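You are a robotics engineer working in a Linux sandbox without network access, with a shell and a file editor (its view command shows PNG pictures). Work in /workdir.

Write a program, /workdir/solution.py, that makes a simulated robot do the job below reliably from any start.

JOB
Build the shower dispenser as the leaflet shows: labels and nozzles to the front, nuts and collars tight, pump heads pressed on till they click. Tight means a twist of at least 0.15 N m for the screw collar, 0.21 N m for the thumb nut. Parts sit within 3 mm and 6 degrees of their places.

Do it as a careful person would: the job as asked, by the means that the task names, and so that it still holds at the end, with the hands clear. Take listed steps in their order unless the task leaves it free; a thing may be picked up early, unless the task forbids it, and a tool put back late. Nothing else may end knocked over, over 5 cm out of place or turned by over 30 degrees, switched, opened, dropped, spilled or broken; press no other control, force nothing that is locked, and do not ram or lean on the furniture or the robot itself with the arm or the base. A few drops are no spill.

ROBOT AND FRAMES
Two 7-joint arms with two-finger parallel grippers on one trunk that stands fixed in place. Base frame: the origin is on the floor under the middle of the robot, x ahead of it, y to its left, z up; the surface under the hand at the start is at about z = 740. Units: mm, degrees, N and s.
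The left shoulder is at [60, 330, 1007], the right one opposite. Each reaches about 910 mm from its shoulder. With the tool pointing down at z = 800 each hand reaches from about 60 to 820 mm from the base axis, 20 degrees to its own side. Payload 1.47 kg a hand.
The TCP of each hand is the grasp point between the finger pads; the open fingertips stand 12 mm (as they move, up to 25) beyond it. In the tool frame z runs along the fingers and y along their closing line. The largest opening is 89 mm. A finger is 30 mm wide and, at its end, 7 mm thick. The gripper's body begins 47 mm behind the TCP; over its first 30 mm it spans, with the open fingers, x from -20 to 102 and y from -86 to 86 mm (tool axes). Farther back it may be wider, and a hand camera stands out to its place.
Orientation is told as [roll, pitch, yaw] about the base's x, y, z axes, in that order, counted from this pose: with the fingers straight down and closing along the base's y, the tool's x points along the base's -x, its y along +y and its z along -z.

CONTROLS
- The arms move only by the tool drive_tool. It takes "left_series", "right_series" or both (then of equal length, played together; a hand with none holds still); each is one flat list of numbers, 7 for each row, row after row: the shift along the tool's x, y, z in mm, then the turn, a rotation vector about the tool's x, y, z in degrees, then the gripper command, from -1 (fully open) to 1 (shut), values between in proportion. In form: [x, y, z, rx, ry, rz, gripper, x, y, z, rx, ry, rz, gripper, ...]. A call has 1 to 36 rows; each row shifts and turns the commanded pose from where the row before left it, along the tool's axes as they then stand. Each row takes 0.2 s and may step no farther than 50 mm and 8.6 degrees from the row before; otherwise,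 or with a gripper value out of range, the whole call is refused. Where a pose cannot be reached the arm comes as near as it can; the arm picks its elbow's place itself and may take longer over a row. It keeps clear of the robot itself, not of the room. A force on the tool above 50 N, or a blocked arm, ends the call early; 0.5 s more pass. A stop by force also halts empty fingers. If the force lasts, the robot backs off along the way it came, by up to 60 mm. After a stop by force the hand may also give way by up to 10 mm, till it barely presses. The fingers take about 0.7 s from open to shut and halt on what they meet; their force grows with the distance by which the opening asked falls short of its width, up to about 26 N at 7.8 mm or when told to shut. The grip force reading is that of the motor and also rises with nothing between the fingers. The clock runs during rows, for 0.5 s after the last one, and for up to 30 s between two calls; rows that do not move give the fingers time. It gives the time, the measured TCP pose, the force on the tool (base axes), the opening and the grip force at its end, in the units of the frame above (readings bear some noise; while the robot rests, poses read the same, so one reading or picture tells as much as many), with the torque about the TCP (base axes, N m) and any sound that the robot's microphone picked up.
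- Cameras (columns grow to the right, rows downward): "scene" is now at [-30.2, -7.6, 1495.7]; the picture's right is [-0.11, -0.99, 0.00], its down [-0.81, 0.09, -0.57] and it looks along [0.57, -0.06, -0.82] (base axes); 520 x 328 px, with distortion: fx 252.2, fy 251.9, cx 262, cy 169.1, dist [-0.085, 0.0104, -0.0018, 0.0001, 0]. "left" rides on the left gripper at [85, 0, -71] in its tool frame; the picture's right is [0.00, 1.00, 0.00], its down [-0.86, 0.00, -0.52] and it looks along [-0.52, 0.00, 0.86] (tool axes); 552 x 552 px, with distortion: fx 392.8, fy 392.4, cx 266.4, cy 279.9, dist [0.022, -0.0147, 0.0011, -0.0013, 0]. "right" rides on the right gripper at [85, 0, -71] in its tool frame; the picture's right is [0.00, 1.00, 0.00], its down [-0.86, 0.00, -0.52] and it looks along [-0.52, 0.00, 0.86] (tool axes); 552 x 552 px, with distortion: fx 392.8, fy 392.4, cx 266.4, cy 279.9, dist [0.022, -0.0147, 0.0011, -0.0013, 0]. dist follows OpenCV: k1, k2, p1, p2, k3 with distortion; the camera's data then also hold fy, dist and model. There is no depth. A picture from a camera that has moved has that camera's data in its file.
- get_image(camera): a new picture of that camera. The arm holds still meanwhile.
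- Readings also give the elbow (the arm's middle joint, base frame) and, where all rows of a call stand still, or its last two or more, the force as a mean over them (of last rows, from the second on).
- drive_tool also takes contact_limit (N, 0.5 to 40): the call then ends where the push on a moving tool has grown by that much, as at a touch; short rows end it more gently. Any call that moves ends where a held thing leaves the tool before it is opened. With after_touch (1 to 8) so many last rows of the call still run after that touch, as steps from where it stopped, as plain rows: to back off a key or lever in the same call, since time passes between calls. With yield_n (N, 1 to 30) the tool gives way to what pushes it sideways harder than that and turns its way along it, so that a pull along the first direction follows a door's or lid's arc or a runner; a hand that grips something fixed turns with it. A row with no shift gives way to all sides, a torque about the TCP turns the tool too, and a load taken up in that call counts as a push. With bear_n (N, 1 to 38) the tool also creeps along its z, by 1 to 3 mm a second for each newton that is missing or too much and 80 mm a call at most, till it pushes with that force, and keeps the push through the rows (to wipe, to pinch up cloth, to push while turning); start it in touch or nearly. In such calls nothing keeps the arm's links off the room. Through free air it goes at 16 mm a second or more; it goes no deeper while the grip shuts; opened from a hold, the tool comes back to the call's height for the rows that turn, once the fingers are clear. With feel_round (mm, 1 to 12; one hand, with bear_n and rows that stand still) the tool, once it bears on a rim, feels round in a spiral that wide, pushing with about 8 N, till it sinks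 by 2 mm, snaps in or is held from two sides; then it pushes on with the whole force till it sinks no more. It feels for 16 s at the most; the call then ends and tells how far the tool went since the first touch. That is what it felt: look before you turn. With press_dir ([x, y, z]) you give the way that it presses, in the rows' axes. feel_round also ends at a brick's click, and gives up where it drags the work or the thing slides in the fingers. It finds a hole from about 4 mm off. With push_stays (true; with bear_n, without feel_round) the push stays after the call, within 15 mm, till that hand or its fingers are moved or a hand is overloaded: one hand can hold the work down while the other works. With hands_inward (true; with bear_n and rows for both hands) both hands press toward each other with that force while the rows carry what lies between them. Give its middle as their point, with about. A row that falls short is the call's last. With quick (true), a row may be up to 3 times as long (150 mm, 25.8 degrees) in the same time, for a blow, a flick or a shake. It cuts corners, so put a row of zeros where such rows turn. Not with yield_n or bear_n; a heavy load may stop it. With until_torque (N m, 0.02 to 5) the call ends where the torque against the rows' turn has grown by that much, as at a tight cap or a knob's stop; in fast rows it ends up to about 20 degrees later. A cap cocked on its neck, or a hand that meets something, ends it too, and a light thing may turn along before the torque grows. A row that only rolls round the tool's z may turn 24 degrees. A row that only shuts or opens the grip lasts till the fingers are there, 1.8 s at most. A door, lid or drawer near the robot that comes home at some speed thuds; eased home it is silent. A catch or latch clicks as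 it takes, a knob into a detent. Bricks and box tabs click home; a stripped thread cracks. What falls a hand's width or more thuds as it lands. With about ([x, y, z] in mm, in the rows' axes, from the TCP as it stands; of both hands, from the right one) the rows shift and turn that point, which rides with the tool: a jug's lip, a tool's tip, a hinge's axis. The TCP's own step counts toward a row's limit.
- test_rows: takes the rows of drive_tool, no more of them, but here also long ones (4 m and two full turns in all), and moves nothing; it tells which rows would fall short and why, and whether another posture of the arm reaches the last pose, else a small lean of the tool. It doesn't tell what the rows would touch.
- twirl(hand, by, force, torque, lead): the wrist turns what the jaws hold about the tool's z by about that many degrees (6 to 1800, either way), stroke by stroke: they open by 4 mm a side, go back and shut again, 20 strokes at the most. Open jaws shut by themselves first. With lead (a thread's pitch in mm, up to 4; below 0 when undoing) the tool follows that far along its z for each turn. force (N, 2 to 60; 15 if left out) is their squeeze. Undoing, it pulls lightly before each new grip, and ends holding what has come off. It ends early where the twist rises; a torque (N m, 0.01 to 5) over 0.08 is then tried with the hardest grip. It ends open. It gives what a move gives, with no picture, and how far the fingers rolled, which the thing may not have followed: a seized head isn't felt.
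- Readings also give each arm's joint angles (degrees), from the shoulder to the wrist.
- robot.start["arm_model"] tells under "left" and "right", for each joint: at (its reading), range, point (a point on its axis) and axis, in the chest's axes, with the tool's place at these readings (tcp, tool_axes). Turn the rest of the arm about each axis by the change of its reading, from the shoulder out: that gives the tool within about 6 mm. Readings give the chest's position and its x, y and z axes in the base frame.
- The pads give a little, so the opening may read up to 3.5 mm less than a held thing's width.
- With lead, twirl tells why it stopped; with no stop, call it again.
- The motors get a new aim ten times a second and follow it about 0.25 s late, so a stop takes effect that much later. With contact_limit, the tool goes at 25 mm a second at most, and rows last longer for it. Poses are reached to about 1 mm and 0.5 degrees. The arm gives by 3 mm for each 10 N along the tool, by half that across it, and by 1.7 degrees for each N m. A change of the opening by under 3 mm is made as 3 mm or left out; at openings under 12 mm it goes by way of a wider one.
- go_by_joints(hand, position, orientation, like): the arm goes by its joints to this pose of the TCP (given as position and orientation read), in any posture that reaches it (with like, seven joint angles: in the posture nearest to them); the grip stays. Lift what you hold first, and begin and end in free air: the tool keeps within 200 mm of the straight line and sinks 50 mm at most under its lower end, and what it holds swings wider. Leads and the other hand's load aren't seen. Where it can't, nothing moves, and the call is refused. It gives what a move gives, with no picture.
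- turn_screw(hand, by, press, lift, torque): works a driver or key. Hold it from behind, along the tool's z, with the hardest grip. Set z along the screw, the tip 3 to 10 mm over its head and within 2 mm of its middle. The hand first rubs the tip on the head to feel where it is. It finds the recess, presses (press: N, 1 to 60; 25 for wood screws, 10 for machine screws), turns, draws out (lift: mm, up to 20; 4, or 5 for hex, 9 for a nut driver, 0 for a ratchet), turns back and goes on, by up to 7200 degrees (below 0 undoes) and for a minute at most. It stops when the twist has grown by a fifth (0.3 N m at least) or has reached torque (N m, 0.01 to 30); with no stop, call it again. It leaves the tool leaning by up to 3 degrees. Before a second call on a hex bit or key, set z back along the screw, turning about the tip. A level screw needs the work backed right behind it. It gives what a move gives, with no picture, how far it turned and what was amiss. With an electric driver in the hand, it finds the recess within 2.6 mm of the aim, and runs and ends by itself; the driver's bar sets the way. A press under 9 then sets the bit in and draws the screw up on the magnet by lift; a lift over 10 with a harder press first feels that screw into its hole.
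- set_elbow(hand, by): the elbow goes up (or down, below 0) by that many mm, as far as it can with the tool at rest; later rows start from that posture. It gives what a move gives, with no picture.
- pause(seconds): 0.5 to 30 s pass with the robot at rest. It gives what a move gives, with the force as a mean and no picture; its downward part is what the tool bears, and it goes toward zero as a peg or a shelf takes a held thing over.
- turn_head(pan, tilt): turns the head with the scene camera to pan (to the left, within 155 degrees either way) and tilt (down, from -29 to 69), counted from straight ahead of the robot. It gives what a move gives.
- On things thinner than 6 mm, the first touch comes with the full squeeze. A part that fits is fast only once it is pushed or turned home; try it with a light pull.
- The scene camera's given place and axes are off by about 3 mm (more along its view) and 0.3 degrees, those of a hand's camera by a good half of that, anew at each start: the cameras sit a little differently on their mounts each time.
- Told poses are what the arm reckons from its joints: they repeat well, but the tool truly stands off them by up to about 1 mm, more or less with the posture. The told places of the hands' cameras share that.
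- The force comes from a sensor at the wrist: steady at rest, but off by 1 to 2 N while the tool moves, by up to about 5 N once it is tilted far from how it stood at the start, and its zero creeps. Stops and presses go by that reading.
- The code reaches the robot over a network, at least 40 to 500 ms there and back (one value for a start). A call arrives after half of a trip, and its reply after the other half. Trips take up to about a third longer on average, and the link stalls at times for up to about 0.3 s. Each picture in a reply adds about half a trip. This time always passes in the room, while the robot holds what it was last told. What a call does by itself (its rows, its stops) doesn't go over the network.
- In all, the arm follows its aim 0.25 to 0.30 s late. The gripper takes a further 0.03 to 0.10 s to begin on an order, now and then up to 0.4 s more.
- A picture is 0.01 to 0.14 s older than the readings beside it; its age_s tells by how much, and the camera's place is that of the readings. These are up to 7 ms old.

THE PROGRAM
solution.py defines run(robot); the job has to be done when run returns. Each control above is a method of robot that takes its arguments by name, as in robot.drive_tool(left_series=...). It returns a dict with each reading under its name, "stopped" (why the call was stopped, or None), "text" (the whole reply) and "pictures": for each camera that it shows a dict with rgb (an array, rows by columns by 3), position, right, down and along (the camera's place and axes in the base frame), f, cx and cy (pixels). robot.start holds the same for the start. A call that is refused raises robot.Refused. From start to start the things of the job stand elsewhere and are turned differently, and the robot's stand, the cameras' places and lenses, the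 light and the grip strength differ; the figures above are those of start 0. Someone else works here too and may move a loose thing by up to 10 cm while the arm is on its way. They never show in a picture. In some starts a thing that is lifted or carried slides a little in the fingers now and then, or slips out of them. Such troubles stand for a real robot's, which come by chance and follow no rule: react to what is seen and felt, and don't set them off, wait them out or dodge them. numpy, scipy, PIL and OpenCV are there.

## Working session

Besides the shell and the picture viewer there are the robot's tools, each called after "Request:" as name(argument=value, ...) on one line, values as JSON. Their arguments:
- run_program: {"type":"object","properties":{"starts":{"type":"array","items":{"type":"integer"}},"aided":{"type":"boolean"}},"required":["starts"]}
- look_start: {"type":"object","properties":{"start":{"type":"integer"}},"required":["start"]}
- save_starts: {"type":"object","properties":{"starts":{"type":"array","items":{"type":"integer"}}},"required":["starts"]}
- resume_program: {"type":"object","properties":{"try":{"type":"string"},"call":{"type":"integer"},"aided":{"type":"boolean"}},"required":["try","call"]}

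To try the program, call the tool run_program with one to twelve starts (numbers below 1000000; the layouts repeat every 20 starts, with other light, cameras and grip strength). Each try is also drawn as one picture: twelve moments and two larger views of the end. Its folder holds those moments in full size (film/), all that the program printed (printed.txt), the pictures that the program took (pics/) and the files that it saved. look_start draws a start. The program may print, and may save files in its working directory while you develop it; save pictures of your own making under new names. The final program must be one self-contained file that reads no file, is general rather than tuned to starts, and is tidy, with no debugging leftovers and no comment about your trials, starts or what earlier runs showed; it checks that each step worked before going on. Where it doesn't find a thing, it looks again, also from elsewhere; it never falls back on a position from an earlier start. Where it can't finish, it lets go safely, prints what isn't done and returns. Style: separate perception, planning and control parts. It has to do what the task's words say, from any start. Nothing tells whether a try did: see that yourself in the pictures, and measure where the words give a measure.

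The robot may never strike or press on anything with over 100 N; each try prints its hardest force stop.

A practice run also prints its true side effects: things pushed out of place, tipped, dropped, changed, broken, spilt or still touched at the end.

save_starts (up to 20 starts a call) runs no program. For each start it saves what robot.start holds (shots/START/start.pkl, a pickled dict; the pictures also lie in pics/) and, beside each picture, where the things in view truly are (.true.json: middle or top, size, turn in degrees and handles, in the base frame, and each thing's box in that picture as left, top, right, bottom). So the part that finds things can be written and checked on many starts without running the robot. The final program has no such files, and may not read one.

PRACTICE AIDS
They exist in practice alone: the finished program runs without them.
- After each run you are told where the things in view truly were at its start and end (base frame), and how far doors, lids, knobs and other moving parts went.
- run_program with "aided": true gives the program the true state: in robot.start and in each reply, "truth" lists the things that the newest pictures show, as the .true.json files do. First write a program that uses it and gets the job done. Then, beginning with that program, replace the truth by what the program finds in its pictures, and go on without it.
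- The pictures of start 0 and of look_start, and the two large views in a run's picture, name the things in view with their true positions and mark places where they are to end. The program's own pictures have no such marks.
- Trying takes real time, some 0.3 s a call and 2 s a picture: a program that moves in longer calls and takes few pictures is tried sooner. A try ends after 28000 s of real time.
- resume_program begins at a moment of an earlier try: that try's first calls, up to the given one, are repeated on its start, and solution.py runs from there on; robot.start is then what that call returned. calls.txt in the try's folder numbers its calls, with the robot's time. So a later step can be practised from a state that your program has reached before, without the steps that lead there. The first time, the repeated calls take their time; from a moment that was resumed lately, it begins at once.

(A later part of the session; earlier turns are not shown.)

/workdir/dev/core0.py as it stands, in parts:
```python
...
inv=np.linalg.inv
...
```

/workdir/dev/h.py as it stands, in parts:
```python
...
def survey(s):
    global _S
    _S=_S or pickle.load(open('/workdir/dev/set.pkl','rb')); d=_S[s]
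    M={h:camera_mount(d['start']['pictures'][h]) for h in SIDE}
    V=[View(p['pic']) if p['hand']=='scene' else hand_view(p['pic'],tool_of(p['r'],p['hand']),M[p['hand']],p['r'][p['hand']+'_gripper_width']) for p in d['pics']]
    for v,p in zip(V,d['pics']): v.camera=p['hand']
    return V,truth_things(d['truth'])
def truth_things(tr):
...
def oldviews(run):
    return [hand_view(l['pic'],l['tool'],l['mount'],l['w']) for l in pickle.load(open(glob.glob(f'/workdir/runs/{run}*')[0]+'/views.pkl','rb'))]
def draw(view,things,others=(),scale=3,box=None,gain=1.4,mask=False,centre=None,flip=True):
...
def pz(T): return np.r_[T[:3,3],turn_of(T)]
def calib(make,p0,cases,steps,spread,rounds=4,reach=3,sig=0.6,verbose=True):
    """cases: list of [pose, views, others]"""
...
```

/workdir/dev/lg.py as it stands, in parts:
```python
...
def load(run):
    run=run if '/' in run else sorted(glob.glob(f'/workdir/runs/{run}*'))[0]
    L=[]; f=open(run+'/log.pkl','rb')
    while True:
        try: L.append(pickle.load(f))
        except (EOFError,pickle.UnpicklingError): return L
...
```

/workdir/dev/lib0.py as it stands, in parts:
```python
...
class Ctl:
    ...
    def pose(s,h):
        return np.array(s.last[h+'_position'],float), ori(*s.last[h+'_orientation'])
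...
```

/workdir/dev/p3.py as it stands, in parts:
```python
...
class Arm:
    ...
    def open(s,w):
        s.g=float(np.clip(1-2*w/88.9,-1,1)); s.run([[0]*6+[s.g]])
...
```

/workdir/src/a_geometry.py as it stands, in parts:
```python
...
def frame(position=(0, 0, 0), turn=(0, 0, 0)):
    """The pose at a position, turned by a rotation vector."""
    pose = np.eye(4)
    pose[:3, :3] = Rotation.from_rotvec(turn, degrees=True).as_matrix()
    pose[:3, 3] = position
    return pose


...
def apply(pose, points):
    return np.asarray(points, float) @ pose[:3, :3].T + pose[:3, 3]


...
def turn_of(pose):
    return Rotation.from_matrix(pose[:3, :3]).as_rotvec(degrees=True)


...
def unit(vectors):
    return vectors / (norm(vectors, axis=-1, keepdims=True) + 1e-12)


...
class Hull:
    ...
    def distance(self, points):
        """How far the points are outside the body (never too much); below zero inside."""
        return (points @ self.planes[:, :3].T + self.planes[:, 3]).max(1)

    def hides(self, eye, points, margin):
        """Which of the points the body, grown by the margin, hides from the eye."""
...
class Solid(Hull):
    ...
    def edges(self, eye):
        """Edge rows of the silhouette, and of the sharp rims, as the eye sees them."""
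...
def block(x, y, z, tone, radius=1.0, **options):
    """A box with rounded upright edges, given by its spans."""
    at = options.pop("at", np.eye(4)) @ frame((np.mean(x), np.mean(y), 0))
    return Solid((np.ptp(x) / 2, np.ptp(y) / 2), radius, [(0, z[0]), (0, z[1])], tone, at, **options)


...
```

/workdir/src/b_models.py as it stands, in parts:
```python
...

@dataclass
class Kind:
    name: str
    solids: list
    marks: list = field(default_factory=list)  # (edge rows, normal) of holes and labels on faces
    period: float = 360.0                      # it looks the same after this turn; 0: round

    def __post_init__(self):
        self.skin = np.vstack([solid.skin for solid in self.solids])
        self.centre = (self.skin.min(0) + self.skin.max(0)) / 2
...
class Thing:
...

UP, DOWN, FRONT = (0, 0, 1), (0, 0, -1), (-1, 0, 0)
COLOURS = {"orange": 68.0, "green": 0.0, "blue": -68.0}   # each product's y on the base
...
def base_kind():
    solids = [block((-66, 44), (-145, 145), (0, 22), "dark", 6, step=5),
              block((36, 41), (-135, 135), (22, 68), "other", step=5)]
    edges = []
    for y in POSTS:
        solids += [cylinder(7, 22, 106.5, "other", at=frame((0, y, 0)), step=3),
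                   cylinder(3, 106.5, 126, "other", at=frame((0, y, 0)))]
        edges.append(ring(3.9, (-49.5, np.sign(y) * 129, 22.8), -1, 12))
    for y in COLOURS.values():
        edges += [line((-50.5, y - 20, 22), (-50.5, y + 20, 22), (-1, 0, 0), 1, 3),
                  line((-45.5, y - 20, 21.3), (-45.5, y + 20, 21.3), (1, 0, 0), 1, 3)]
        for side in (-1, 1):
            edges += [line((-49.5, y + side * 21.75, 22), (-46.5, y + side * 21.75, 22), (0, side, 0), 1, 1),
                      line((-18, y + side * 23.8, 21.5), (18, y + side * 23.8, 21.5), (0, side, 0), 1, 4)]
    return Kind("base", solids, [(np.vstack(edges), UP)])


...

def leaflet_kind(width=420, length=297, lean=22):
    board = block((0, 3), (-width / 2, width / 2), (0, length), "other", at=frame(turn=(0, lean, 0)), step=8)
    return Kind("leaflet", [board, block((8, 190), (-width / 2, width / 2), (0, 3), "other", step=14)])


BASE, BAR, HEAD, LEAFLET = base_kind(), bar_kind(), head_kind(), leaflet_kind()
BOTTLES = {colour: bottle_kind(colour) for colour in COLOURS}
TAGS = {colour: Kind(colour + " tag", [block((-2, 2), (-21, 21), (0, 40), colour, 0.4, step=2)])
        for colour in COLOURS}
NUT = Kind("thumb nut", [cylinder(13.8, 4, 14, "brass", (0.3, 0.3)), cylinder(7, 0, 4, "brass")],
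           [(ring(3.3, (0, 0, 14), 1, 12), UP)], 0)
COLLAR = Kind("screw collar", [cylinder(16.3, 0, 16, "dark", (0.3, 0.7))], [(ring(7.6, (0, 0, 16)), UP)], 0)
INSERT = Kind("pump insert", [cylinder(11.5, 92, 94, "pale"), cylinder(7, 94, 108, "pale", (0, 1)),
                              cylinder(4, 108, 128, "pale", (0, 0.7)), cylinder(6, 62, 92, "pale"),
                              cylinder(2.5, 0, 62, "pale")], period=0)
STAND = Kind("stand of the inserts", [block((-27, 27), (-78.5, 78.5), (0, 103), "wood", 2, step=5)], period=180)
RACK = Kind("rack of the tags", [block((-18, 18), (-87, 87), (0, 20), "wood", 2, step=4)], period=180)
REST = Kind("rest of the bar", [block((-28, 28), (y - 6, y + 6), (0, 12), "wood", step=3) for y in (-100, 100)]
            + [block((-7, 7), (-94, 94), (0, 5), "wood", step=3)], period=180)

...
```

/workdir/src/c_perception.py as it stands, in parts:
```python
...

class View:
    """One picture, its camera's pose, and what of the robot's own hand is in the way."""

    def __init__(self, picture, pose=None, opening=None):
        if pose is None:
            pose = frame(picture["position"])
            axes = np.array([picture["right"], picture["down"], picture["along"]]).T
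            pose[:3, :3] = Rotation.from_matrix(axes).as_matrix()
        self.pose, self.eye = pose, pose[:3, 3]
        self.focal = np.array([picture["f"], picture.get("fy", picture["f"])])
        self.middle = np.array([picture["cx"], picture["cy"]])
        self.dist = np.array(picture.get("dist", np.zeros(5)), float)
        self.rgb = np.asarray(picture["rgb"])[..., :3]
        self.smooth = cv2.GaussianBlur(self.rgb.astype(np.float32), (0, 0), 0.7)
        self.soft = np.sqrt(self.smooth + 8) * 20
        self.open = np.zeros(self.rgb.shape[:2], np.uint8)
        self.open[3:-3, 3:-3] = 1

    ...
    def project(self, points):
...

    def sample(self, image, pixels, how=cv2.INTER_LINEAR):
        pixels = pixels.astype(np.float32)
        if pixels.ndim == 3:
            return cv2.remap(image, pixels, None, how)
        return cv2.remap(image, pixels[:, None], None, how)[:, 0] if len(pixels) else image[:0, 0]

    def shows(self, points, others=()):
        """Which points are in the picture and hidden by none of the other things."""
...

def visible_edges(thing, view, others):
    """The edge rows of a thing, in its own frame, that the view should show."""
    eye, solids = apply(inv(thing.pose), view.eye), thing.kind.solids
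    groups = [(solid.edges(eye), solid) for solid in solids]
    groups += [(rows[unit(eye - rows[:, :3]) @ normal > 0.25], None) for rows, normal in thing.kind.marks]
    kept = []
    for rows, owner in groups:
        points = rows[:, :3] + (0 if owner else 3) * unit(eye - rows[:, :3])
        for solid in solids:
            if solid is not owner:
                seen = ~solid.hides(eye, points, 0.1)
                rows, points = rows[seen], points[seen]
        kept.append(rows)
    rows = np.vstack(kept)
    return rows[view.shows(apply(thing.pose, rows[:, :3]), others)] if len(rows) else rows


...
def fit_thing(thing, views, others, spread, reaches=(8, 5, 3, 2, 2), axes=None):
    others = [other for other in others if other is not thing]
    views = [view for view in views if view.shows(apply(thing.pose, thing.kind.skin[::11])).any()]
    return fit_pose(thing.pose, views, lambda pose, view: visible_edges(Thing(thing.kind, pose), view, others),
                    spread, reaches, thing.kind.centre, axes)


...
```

View /workdir/v/a.png

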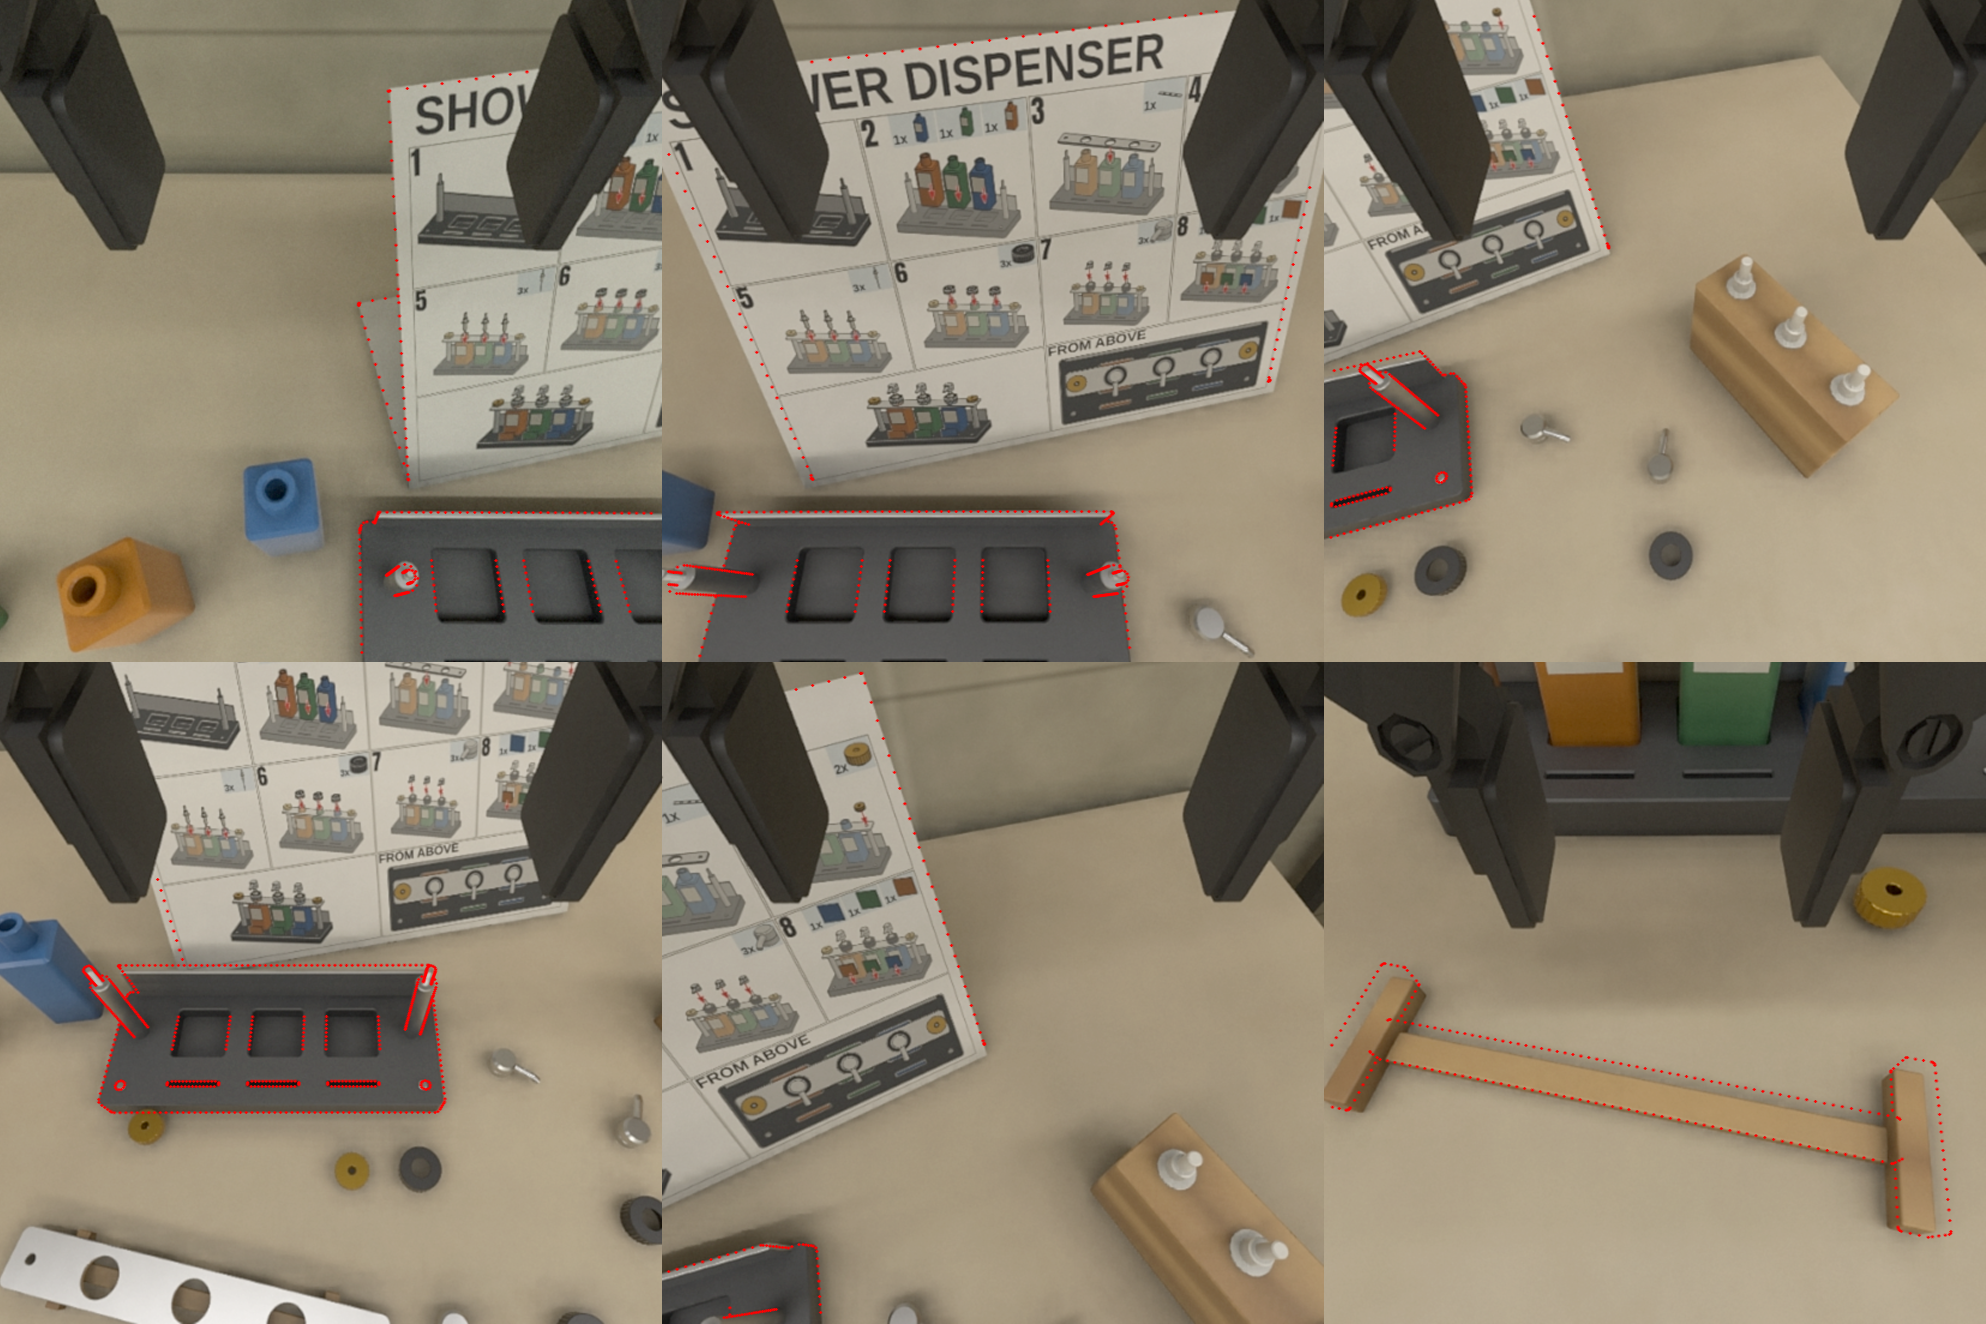

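```bash
cd /workdir; python3 - <<'E'
import re
s=open('src/b_models.py').read()
s=s.replace('''block((-66, 44), (-145, 145), (0, 22), "dark", 6, step=5),
              block((36, 41), (-135, 135), (22, 68), "other", step=5)''','''block((-66.3, 42), (-144, 144), (0, 22), "dark", 5, step=5),
              block((37.5, 41), (-133.5, 133.5), (22, 68), "other", step=5)''')
s=s.replace('''def leaflet_kind(width=420, length=297, lean=22):
    board = block((0, 3), (-width / 2, width / 2), (0, length), "other", at=frame(turn=(0, lean, 0)), step=8)
    return Kind("leaflet", [board, block((8, 190), (-width / 2, width / 2), (0, 3), "other", step=14)])''','''def leaflet_kind():
    board = block((0, 3), (-210, 210), (0, 302), "pale", at=frame(turn=(0, 30, 0)), step=8)
    return Kind("leaflet", [board, block((6, 186), (-210, 210), (0, 2), "other", step=14)])''')
s=s.replace('block((-27, 27), (-78.5, 78.5), (0, 103), "wood", 2, step=5)','block((-27, 27), (-79, 79), (0, 103), "wood", 2, step=5)').replace('(-87, 87), (0, 20)','(-87, 87), (0, 19)')
s=s.replace('''[block((-28, 28), (y - 6, y + 6), (0, 12), "wood", step=3) for y in (-100, 100)]
            + [block((-7, 7), (-94, 94), (0, 5), "wood", step=3)]''','''[block((-26, 26), (y - 5, y + 5), (0, 12), "wood", step=3) for y in (-96, 96)]
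            + [block((-6, 6), (-91, 91), (0, 4), "wood", step=3)]''')
open('src/b_models.py','w').write(s)
E
cat > dev/t.py <<'E'
exec(open('/workdir/dev/h.py').read())
def mk(a,y0,b,h,sa,sh): return Kind('r',[block((-a,a),(y-b,y+b),(0,h),"wood",step=3) for y in (-y0,y0)]+[block((-sa,sa),(-y0+b,y0-b),(0,sh),"wood",step=3)])
c=[[frame((368,-5,740),(0,0,-12)),oldviews('012')[:2],[]]]; p=calib(mk,[26,96,5,12,6,4],c,[1,1,1,1,1,1],(3,3,0,0,0,2),4,reach=6); print(pz(c[0][0]))
X={}; err={'left':[],'right':[]}
for s in range(20):
    V,T=survey(s)
    ins=[t for t in T if t.kind is INSERT]; tg=[t for t in T if t.kind is TAGS['blue']][0]
    T.append(Thing(STAND,frame((*np.mean([t.pose[:2,3] for t in ins],0),740),(0,0,ins[0].t['yaw']+180))))
    T.append(Thing(RACK,frame((*tg.pose[:2,3],740))@frame(turn=turn_of(tg.pose))))
    for h in SIDE:
        W=[v for v in V if v.camera==h]
        g=np.array(list(itertools.product(np.arange(330,700,8.),np.arange(-500,500,8.),[740.])))
        px=np.vstack([v.sample(v.smooth,v.project(g[v.shows(g)])) for v in W]); tab=np.median(px,0)
        def feat(c): l=np.log((c+6)/(tab+6)); return np.c_[l[:,0]-l[:,1],l[:,2]-l[:,1],l[:,1]]
        X.setdefault('table',[]).append(feat(px[::5]))
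        e=[]
        for t in T:
            if t.kind in (COLLAR,BAR) or 'bottle' in t.kind.name:
                f=fit_thing(t,W,T,(3,3,0,0,0,0),(4,2,2))
                if f.count>100: e.append(f.pose[:2,3]-t.pose[:2,3])
            for v in W:
                so=t.kind.solids[0]; P=apply(t.pose,so.skin); N=so.normals@t.pose[:3,:3].T
                ok=((unit(v.eye-P)*N).sum(1)>0.4)&v.shows(P,[o for o in T if o is not t])
                P=P[ok]-N[ok]*2.5
                if len(P): X.setdefault(t.kind.name.split(' of')[0],[]).append(feat(v.sample(v.smooth,v.project(P))))
        err[h].append(np.median(e,0))
for h in err: print(h,np.mean(err[h],0),np.std(err[h],0))
X={k:np.vstack(v) for k,v in X.items()}; pickle.dump(X,open('dev/col.pkl','wb'))
for k,x in X.items(): print(f'{k:16s}',*[np.percentile(x[:,i],[10,50,90]) for i in range(3)])
E
time python3 dev/t.py
```

```text
0 0.6 [24. 96.  5. 11.  6.  3.]
1 0.638 [25. 96.  5. 11.  6.  2.]
2 0.708 [25.  96.5  5.  10.5  6.   2. ]
3 0.719 [25.  96.5  5.  10.5  6.   2. ]
[368.09  -6.33 740.     0.     0.   -11.71]
left [-0.72 -0.26] [0.74 0.42]
right [-0.8  -0.27] [1.11 0.34]
table            [-0.1  -0.    0.01] [-0.03  0.    0.19] [-0.87  0.    0.14]
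orange bottle    [0.29 0.41 0.44] [-0.89 -0.7  -0.33] [-0.79 -0.55 -0.25]
orange tag       [0.23 0.37 0.44] [-0.97 -0.63 -0.26] [-0.86 -0.54 -0.27]
green bottle     [-0.57 -0.44 -0.12] [-0.24 -0.21  0.06] [-0.93 -0.49 -0.21]
green tag        [-0.42 -0.28 -0.08] [-0.33 -0.24 -0.11] [-0.84 -0.49 -0.19]
blue bottle      [-0.53 -0.39 -0.12] [0.23 0.51 0.59] [-0.89 -0.63 -0.3 ]
blue tag         [-0.38 -0.21 -0.05] [0.2  0.41 0.53] [-1.02 -0.66 -0.36]
locking bar      [-0.1  -0.08  0.01] [0.   0.15 0.19] [-0.5   0.08  0.46]
screw collar     [-0.09 -0.06 -0.01] [0.04 0.14 0.19] [-1.23 -0.99 -0.67]
rack             [0.11 0.15 0.19] [-0.28 -0.19 -0.11] [-0.63 -0.32 -0.14]
pump insert      [-0.08 -0.06 -0.03] [0.08 0.12 0.15] [-0.11  0.09  0.27]
pump head        [-0.08 -0.05 -0.02] [0.04 0.1  0.16] [-0.38 -0.2   0.05]
stand            [0.14 0.18 0.21] [-0.33 -0.28 -0.2 ] [-0.69 -0.38 -0.11]
thumb nut        [0.12 0.19 0.21] [-1.07 -0.9  -0.54] [-0.65 -0.51 -0.12]
real	0m6.655s
user	0m6.666s
sys	0m0.182s
```

```bash
cd /workdir; python3 - <<'E'
s=open('src/b_models.py').read()
s=s.replace('''[block((-26, 26), (y - 5, y + 5), (0, 12), "wood", step=3) for y in (-96, 96)]
            + [block((-6, 6), (-91, 91), (0, 4), "wood", step=3)]''','''[block((-25, 25), (y - 5, y + 5), (0, 11.5), "wood", step=3) for y in (-96.5, 96.5)]
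            + [block((-6, 6), (-91, 91), (0, 3), "wood", step=3)]''')
open('src/b_models.py','w').write(s)
s=open('src/c_perception.py').read()
a=s.index('    def sample(self'); b=s.index('def visible_edges')
s=s[:a]+'''    @staticmethod
    def sample(image, pixels, how=cv2.INTER_LINEAR):
        """The image at pixels of any shape."""
        flat = pixels.reshape(-1, 2).astype(np.float32)
        padded = np.vstack([flat, np.zeros((256 - len(flat) % 256, 2), np.float32)])
        values = cv2.remap(image, padded.reshape(-1, 256, 2), None, how)
        return values.reshape(-1, *image.shape[2:])[:len(flat)].reshape(*pixels.shape[:-1], *image.shape[2:])

    def shows(self, points, others=(), pixels=None):
        """Which points are in the picture and hidden by none of the other things."""
        pixels = self.project(points) if pixels is None else pixels
        seen = self.sample(self.open, pixels, cv2.INTER_NEAREST) > 0
        index = np.flatnonzero(seen)
        u, v = pixels[index].T
        for other in others if len(index) else ():
            back = inv(other.pose)
            for solid in other.kind.solids:
                outline = self.project(apply(other.pose, solid.corners))
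                (left, top), (right, bottom) = outline.min(0) - 8, outline.max(0) + 8
                near = index[(u > left) & (u < right) & (v > top) & (v < bottom)]
                if len(near):
                    lifted = points[near] + 3 * unit(self.eye - points[near])
                    seen[near] &= ~solid.hides(apply(back, self.eye), apply(back, lifted), 0.8)
        return seen

    def table_pixels(self):
        """The colours of the picture where it most likely shows the bare table."""
        grid = np.array(list(itertools.product(np.arange(330.0, 700, 8), np.arange(-500.0, 500, 8), [TABLE])))
        return self.sample(self.smooth, self.project(grid[self.shows(grid)]))

    def classify(self, table_colour):
        """Works out, for each pixel, how likely each tone is."""
        logs = np.log((self.smooth + 6) / (np.float32(table_colour) + 6))
        colour = np.dstack([logs[..., 0] - logs[..., 1], logs[..., 2] - logs[..., 1], logs[..., 1]])
        odds = {}
        for tone, (mean, spread) in TONES.items():
            away = (((colour - np.float32(mean)) / np.float32(spread)) ** 2).sum(2)
            odds[tone] = (1 + away / 8) ** -5.5 / np.float32(np.prod(spread) ** 0.5)
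        total = sum(odds.values())
        self.tones = {tone: np.uint8(255 * value / total) for tone, value in odds.items()}


'''+s[b:]
s=s.replace('''        self.soft = np.sqrt(self.smooth + 8) * 20
''','''        self.tones = {}
''').replace('def __init__(self, picture, pose=None, opening=None)','def __init__(self, picture, pose=None)')
s=s.replace('''class View:''','''# Each tone's mean and spread of log red/green, log blue/green and log green, relative to the table.
TONES = {"table": ((0.0, -0.01, -0.1), (0.03, 0.04, 0.3)),
         "pale": ((-0.06, 0.13, 0.0), (0.035, 0.05, 0.33)),
         "dark": ((-0.06, 0.13, -1.1), (0.05, 0.08, 0.3)),
         "wood": ((0.17, -0.25, -0.35), (0.045, 0.08, 0.3)),
         "brass": ((0.18, -0.85, -0.45), (0.06, 0.22, 0.35)),
         "orange": ((0.40, -0.68, -0.55), (0.07, 0.2, 0.35)),
         "green": ((-0.38, -0.21, -0.55), (0.12, 0.08, 0.35)),
         "blue": ((-0.34, 0.47, -0.65), (0.11, 0.12, 0.35))}


class View:''')
s+='''

def colour_match(thing, views, others):
    """How well the pictures show the thing's tones where its surface should be, from 0 to 1."""
    total = weight = 0.0
    for solid in thing.kind.solids:
        if solid.tone not in TONES:
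            continue
        normals = solid.normals @ thing.pose[:3, :3].T
        points = apply(thing.pose, solid.skin)
        stride = len(points) // 1500 + 1
        points, normals = points[::stride], normals[::stride]
        inner = points + unit(apply(thing.pose, (solid.low + solid.high) / 2) - points)
        for view in views:
            facing = (unit(view.eye - points) * normals).sum(1)
            seen = (facing > 0.3) & view.shows(points, [other for other in others if other is not thing])
            share = facing[seen] * stride / norm(view.eye - thing.centre) ** 2
            total += share @ view.sample(view.tones[solid.tone], view.project(inner[seen])) / 255
            weight += share.sum()
    return total / weight if weight else 0.0


class Slice:
    """What the pictures show on a level plane: a map for each tone, seen from above."""

    CELL = 2.0

    def __init__(self, views, others, height, area):
        (x0, x1), (y0, y1) = area
        x, y = np.meshgrid(np.arange(x0, x1, self.CELL), np.arange(y0, y1, self.CELL), indexing="ij")
        self.points = np.dstack([x, y, np.full_like(x, TABLE + height)])
        flat, self.looks = self.points.reshape(-1, 3), []
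        for view in views:
            pixels = view.project(flat)
            index = np.flatnonzero(view.shows(flat, others, pixels))
            self.looks.append((view, index, pixels[index], norm(flat[index] - view.eye, axis=1) ** -3.0))

    def tone(self, tone):
        """The tone's likelihood in each cell, and which cells were seen at all."""
        total, weight = np.zeros((2, self.points[..., 0].size))
        for view, index, pixels, share in self.looks:
            total[index] += share * view.sample(view.tones[tone], pixels) / 255
            weight[index] += share
        shape = self.points.shape[:2]
        return np.float32(total / (weight + 1e-15)).reshape(shape), np.float32(weight > 0).reshape(shape)


def stencils(kind, rest, height):
    """The cells inside a resting thing at a height, and those of a band round it."""
    cells = int((kind.radius + 12) / Slice.CELL)
    x, y = np.mgrid[-cells:cells + 1, -cells:cells + 1] * Slice.CELL
    points = apply(inv(rest), np.c_[x.ravel(), y.ravel(), np.full(x.size, height)])
    away = np.min([solid.distance(points) for solid in kind.solids], 0).reshape(x.shape)
    return np.float32(away < 0.3), np.float32((away > 4) & (away < 11))


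def likely_poses(kind, rest, level, count, yaws):
    """The best few poses, by tone alone, of a kind that rests in a given way."""
    likelihood, seen = level.tone(kind.solids[0].tone)
    shapes = stencils(kind, rest, level.points[0, 0, 2] - TABLE)
    middle, scores = shapes[0].shape[0] // 2, []
    for yaw in yaws:
        turn = cv2.getRotationMatrix2D((middle, middle), float(yaw), 1)
        means = []
        for shape in shapes:
            shape = cv2.warpAffine(shape, turn, shape.shape)
            total, cover = (cv2.filter2D(image, -1, shape, borderType=cv2.BORDER_CONSTANT)
                            for image in (likelihood, seen))
            means.append(total / np.maximum(cover, 0.7 * shape.sum()))
        scores.append(means[0] - means[1])
    best, which, poses = np.max(scores, 0), np.argmax(scores, 0), []
    while len(poses) < count and best.max() > 0.1:
        cell = np.unravel_index(best.argmax(), best.shape)
        place = level.points[cell] * (1, 1, 0) + (0, 0, TABLE)
        poses.append(frame(place, (0, 0, yaws[which[cell]])) @ rest)
        best[norm(level.points[..., :2] - place[:2], axis=2) < 18] = 0
    return poses
'''
open('src/c_perception.py','w').write(s)
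s=open('dev/h.py').read()
s=s.replace('''    return V,truth_things''','''    for c in ('scene','left','right'):
        W=[v for v in V if v.camera==c]; tab=np.median(np.vstack([v.table_pixels() for v in W]),0)
        for v in W: v.classify(tab)
    return V,truth_things''')
s+='''
PAL={'table':(140,180,200),'pale':(255,255,255),'dark':(0,0,0),'wood':(30,70,130),'brass':(0,230,230),'orange':(0,120,255),'green':(0,200,0),'blue':(255,60,0)}
def toneimg(t): return np.clip(sum(t[k][...,None]/255.*np.array(c) for k,c in PAL.items()),0,255).astype(np.uint8)
'''
open('dev/h.py','w').write(s)
E
cat > dev/t.py <<'E'
exec(open('/workdir/dev/h.py').read())
ims=[]
for s in (0,1,6,7,10,14):
    V,T=survey(s); t=time.time()
    L=Slice(V[1:],[],10,((130,950),(-760,760))); print(time.time()-t)
    ims.append(toneimg({k:L.tone(k)[0]*255 for k in TONES})[::-1,::-1])
cv2.imwrite('v/a.png',np.vstack([np.hstack(ims[i:i+2]) for i in (0,2,4)]))
E
time python3 dev/t.py
```

```text
0.1532275676727295
0.14250493049621582
0.14467859268188477
0.15177536010742188
0.14148283004760742
0.14091730117797852
real	0m5.958s
user	0m7.283s
sys	0m0.248s
```

View /workdir/v/a.png

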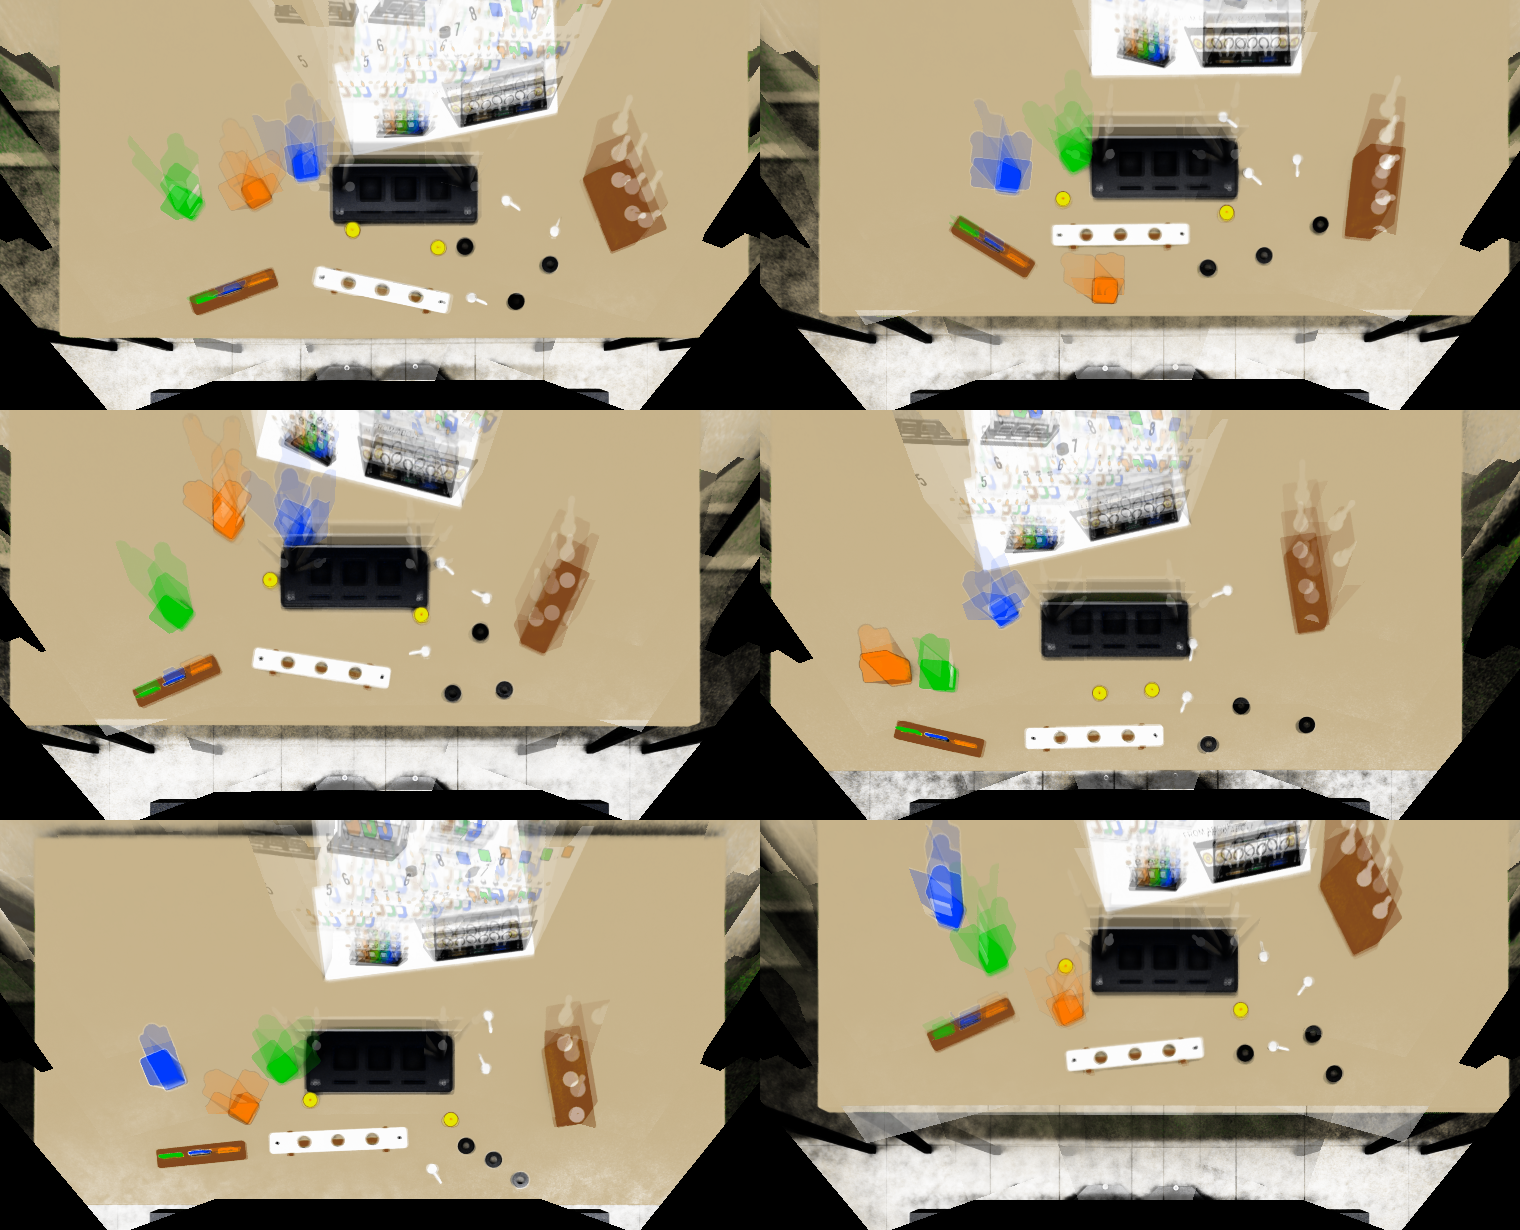

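```bash
cd /workdir; python3 - <<'E'
s=open('src/c_perception.py').read()
s=s.replace('''        for other in others if len(index) else ():
            back = inv(other.pose)
''','''        if not len(index):
            return seen
        middle = points[index].mean(0)
        spread, way = norm(points[index] - middle, axis=1).max(), middle - self.eye
        for other in others:
            nearest = self.eye + way * np.clip((other.centre - self.eye) @ way / (way @ way), 0, 1)
            if norm(other.centre - nearest) > other.kind.radius + spread:
                continue
            back = inv(other.pose)
''')
s=s.replace('"pale": ((-0.06, 0.13, 0.0), (0.035, 0.05, 0.33))','"pale": ((-0.06, 0.13, 0.05), (0.035, 0.05, 0.3))').replace('"dark": ((-0.06, 0.13, -1.1), (0.05, 0.08, 0.3))','"dark": ((-0.06, 0.13, -1.0), (0.04, 0.06, 0.35))')
a=s.index('def stencils')
s=s[:a]+'''def stencils(kind, rest):
    """The cells inside a resting thing, at the height where it is looked for, and those of a band round it."""
    cells = int((kind.radius + 12) / Slice.CELL)
    x, y = np.mgrid[-cells:cells + 1, -cells:cells + 1] * Slice.CELL
    points = apply(inv(rest.pose), np.c_[x.ravel(), y.ravel(), np.full(x.size, rest.height)])
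    away = np.min([solid.distance(points) for solid in kind.solids], 0).reshape(x.shape)
    return np.float32(away < 0.3), np.float32((away > 4) & (away < 11))


def likely_poses(kind, rest, level, count, allowed):
    """The best few poses, by tone alone, of a kind that rests in a given way."""
    likelihood, seen = level.tone(kind.solids[0].tone)
    shapes = stencils(kind, rest)
    middle, scores = shapes[0].shape[0] // 2, []
    yaws = np.arange(-rest.turns / 2, rest.turns / 2 + 0.1, min(15.0, 500 / kind.radius))
    for yaw in yaws:
        turn = cv2.getRotationMatrix2D((middle, middle), float(yaw), 1)
        means = []
        for shape in shapes:
            shape = cv2.warpAffine(shape, turn, shape.shape)
            total, cover = (cv2.filter2D(image, -1, shape, borderType=cv2.BORDER_CONSTANT)
                            for image in (likelihood, seen))
            means.append(total / np.maximum(cover, 0.7 * shape.sum()))
        scores.append(means[0] - means[1])
    best, which, poses = np.max(scores, 0) * allowed(level.points), np.argmax(scores, 0), []
    while len(poses) < count and best.max() > 0.15:
        cell = np.unravel_index(best.argmax(), best.shape)
        place = level.points[cell] * (1, 1, 0) + (0, 0, TABLE)
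        poses.append(frame(place, (0, 0, yaws[which[cell]])) @ rest.pose)
        best[norm(level.points[..., :2] - place[:2], axis=2) < max(18, kind.radius / 3)] = 0
    return poses


def overlaps(thing, other, depth=4.0):
    if norm(thing.centre - other.centre) > thing.kind.radius + other.kind.radius:
        return False
    points = apply(inv(other.pose) @ thing.pose, np.vstack([thing.kind.skin[::5], thing.kind.centre]))
    return any(solid.distance(points).min() < -depth for solid in other.kind.solids)


def judged(thing, views, others, spread):
    """Fits a guessed thing to the pictures. Gives it with its merit, from 0 to 1."""
    reach = 8 if thing.kind.radius < 200 else 20
    fit = fit_thing(thing, views, others, spread, (reach, reach * 0.6, 4, 3, 2, 2))
    thing = Thing(thing.kind, fit.pose)
    merit = fit.support * colour_match(thing, views, others) * min(fit.count / 40, 1)
    return merit, thing


def best_of(guesses, count, views, others, spread, enough=0.25):
    """Fits the guessed things, and gives the best ones that the pictures bear out."""
    found = []
    for merit, thing in sorted((judged(guess, views, others, spread) for guess in guesses), key=lambda j: -j[0]):
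        if merit > enough and len(found) < count and not any(overlaps(thing, other) for other in others + found):
            found.append(thing)
        thing.merit = merit; DEBUG.append(thing)
    return found


DEBUG = []


class World:
    """The things on the table, as the pictures have shown them."""

    AREA = ((120, 1000), (-780, 780))

    def __init__(self, views):
        self.things = []
        level = Slice(views, [], 0, self.AREA)
        bare = cv2.morphologyEx(np.uint8(level.tone("table")[0] > 0.75), cv2.MORPH_OPEN, np.ones((15, 15)))
        _, labels, stats, _ = cv2.connectedComponentsWithStats(bare)
        corners = level.points[labels == 1 + stats[1:, cv2.CC_STAT_AREA].argmax()]
        self.table = ConvexHull(corners[:, :2]).equations

    def inside_table(self, points):
        """How far the points are within the table's edges."""
        return -(points[..., :2] @ self.table[:, :2].T + self.table[:, 2]).max(-1)

    def of(self, kind):
        return [thing for thing in self.things if thing.kind is kind]

    def search(self, kind, rests, count, views, area=AREA):
        """Looks for things of a kind on the table, and adds those it finds."""
        guesses = []
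        for rest in rests:
            level = Slice(views, self.things, rest.height, area)
            poses = likely_poses(kind, rest, level, count + 3, lambda points: self.inside_table(points) > 0)
            guesses += [Thing(kind, pose) for pose in poses]
        found = best_of(guesses, count, views, self.things, (6, 6, 1, 0, 0, 8))
        self.things += found
        return found
'''
open('src/c_perception.py','w').write(s)
s=open('src/b_models.py').read()
s=s.replace('''UP, DOWN, FRONT''','''@dataclass
class Rest:
    """A way for a thing to rest on the table."""
    pose: np.ndarray    # relative to the table
    height: float       # where a level cut shows it best
    turns: float        # the range of headings to try


UP, DOWN, FRONT''')
open('src/b_models.py','w').write(s)
E
cat > dev/t.py <<'E'
exec(open('/workdir/dev/h.py').read())
I=np.eye(4)
def one(s):
    cv2.setNumThreads(1)
    V,T=survey(s); t0=time.time(); H=V[1:]; W=World(H); out=f'{s:2d} '
    for k,r,n in [(BASE,Rest(I,12,60),1),(LEAFLET,Rest(frame((-90,0,0)),1,80),1),(STAND,Rest(I,90,180),1),(RACK,Rest(I,10,180),1)]+[(b,Rest(I,94,90),1) for b in BOTTLES.values()]+[(BAR,Rest(frame((0,0,11.8)),14,180),1),(NUT,Rest(I,10,0),2),(COLLAR,Rest(I,12,0),3),(HEAD,Rest(I,13,360),3)]:
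        DEBUG.clear(); f=W.search(k,[r],n,V if k is LEAFLET else H)
        tr=[t for t in T if t.kind is k]; e=max([min([norm(t.pose[:2,3]-g.pose[:2,3]) for g in f]+[99]) for t in tr]+[0])
        out+=f"{k.name[:3]}{'' if len(f)==n else '!!'} {min([g.merit for g in f]+[9])*100:2.0f}/{max([g.merit for g in DEBUG if not any(overlaps(g,x) for x in f)]+[0])*100:2.0f} {e:.0f}|"
    return out+f' {time.time()-t0:.0f}s',[(t.kind.name,t.pose) for t in W.things]
from multiprocessing import Pool
R=Pool(2).map(one,range(20))
for r in R: print(r[0])
pickle.dump([r[1] for r in R],open('dev/found.pkl','wb'))
E
time OMP_NUM_THREADS=1 OPENBLAS_NUM_THREADS=1 python3 dev/t.py
```

```text
 0 bas 61/61 0|lea!! 900/24 0|sta 69/ 0 0|rac 46/ 0 0|ora 63/ 0 2|gre 62/ 0 2|blu 66/ 0 1|loc 59/59 2|thu 81/83 0|scr 71/26 1|pum 42/53 99| 16s
 1 bas 67/67 0|lea 45/45 0|sta!! 900/20 0|rac 60/44 0|ora 72/ 0 2|gre 77/ 0 2|blu 78/ 0 1|loc 60/60 2|thu 84/85 2|scr 79/31 2|pum 46/49 99| 17s
 2 bas 64/64 0|lea 27/27 0|sta 26/ 6 0|rac 58/34 0|ora 63/ 0 1|gre 72/ 0 1|blu 65/ 0 1|loc 59/59 1|thu 72/86 1|scr 72/30 1|pum 37/49 94| 17s
 3 bas 58/58 0|lea 38/38 0|sta 65/ 0 0|rac 59/ 0 0|ora 73/ 0 0|gre 86/ 0 0|blu 62/ 0 0|loc 61/61 1|thu 65/72 0|scr 79/18 2|pum 43/55 77| 17s
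 4 bas 71/71 0|lea 67/67 0|sta 58/ 9 0|rac 74/ 0 0|ora 50/ 0 1|gre 77/ 0 1|blu 74/ 0 1|loc 60/60 1|thu 77/89 0|scr 77/ 8 0|pum 41/51 99| 17s
 5 bas 64/64 0|lea!! 900/24 0|sta 64/ 1 0|rac 66/ 0 0|ora 74/ 0 0|gre 65/ 0 1|blu 83/ 0 1|loc 62/62 1|thu 84/89 0|scr 86/28 2|pum 44/50 2| 16s
 6 bas 56/56 0|lea 41/41 0|sta 67/ 0 0|rac 62/ 0 0|ora 71/ 0 2|gre 78/ 0 0|blu 64/ 0 1|loc 55/55 99|thu 66/74 0|scr 67/33 3|pum 41/48 99| 17s
 7 bas 53/53 0|lea 58/58 0|sta 63/ 0 0|rac 69/ 0 0|ora 79/ 0 1|gre 73/ 0 1|blu 66/ 0 2|loc 50/50 1|thu 49/57 0|scr 69/24 3|pum 40/46 99| 17s
 8 bas 67/67 0|lea 26/26 0|sta 71/ 0 0|rac 61/ 0 0|ora 66/ 0 1|gre 78/ 3 0|blu 79/ 0 0|loc 67/67 1|thu 80/87 0|scr 82/27 0|pum 43/54 81| 17s
 9 bas 71/71 0|lea 40/40 0|sta 67/ 0 0|rac 68/ 0 0|ora 76/ 0 1|gre 77/ 6 0|blu 67/ 0 0|loc 70/70 0|thu 87/92 0|scr 72/26 0|pum 33/44 99| 16s
10 bas 70/70 0|lea 44/44 0|sta 39/ 3 0|rac 68/ 0 0|ora 77/ 0 1|gre 76/ 0 1|blu 82/ 0 1|loc 57/57 1|thu 80/84 0|scr 55/22 2|pum 47/64 1| 16s
11 bas 64/64 0|lea 60/60 0|sta 68/ 3 0|rac 64/ 0 0|ora 64/ 0 1|gre 50/ 0 1|blu 68/ 0 1|loc 63/63 1|thu 81/84 0|scr 73/15 1|pum 37/47 99| 19s
12 bas 67/67 0|lea 73/73 0|sta 63/ 3 0|rac 62/ 0 0|ora 63/ 0 2|gre 60/ 0 1|blu 80/ 0 1|loc 65/65 2|thu 85/88 2|scr 69/18 1|pum 46/49 76| 17s
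13 bas 61/61 0|lea 27/27 0|sta!! 900/14 0|rac 50/45 0|ora 72/ 0 1|gre 63/ 7 1|blu 69/ 0 1|loc 73/73 1|thu 56/78 0|scr 53/25 2|pum 37/45 99| 17s
14 bas 59/59 0|lea 37/37 0|sta!! 900/24 0|rac 61/53 0|ora 60/ 5 1|gre 72/ 0 1|blu 68/ 0 1|loc 48/48 0|thu 71/73 3|scr 77/36 3|pum 37/37 99| 18s
15 bas 55/55 0|lea 53/53 0|sta!! 900/17 0|rac 64/42 0|ora 60/ 0 1|gre 66/ 0 0|blu 83/ 4 0|loc 53/53 1|thu 66/78 0|scr 77/ 6 3|pum 45/51 93| 18s
16 bas 64/64 0|lea 25/25 0|sta 39/ 0 0|rac 59/ 0 0|ora 59/ 0 1|gre 71/ 0 1|blu 73/ 0 1|loc 59/59 1|thu 72/73 1|scr 67/24 2|pum 37/47 77| 18s
17 bas 59/59 0|lea 27/27 0|sta 50/ 0 0|rac 59/ 0 0|ora 61/ 0 1|gre 72/ 0 0|blu 75/ 0 1|loc 56/56 0|thu 79/83 1|scr 89/42 1|pum 45/48 64| 17s
18 bas 70/70 0|lea 41/41 0|sta 52/ 0 0|rac 60/ 0 0|ora 71/ 0 2|gre 84/ 0 1|blu 85/ 3 0|loc 67/67 99|thu 91/92 2|scr 85/26 2|pum 44/53 78| 17s
19 bas 65/65 0|lea 45/45 0|sta 68/ 9 0|rac 64/ 0 0|ora 77/ 0 1|gre 76/ 0 0|blu 74/ 0 1|loc 55/55 1|thu 72/82 0|scr 80/24 1|pum 42/45 99| 19s
real	3m18.166s
user	5m49.153s
sys	0m7.545s
```

```bash
cd /workdir; cat > dev/t2.py <<'E'
exec(open('/workdir/dev/h.py').read())
F=pickle.load(open('dev/found.pkl','rb'))
K={k.name:k for k in [BASE,LEAFLET,STAND,RACK,BAR,NUT,COLLAR,HEAD,*BOTTLES.values()]}
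ims=[]
for s,i in ((6,0),(18,0),(2,0),(8,0),(13,0),(16,0)):
    V,T=survey(s); th=[Thing(K[n],p) for n,p in F[s]]
    ims.append(draw(V[i],th,scale=2,flip=False)[:560,100:1000])
    print(s,[(t.kind.name[:4],t.pose[:2,3].round()) for t in th if t.kind is BAR],[t.pose[:2,3] for t in T if t.kind is BAR])
cv2.imwrite('v/a.png',np.vstack([np.hstack(ims[i:i+2]) for i in (0,2,4)]))
E
python3 dev/t2.py
```

```text
6 [('lock', array([844., 109.]))] [array([433., 116.])]
18 [('lock', array([723.,  -1.]))] [array([359.,  99.])]
2 [('lock', array([345.,  -9.]))] [array([346.,  -8.])]
8 [('lock', array([387.,  73.]))] [array([387.,  72.])]
13 [('lock', array([247., -48.]))] [array([246., -48.])]
16 [('lock', array([446., -68.]))] [array([445., -67.])]
```

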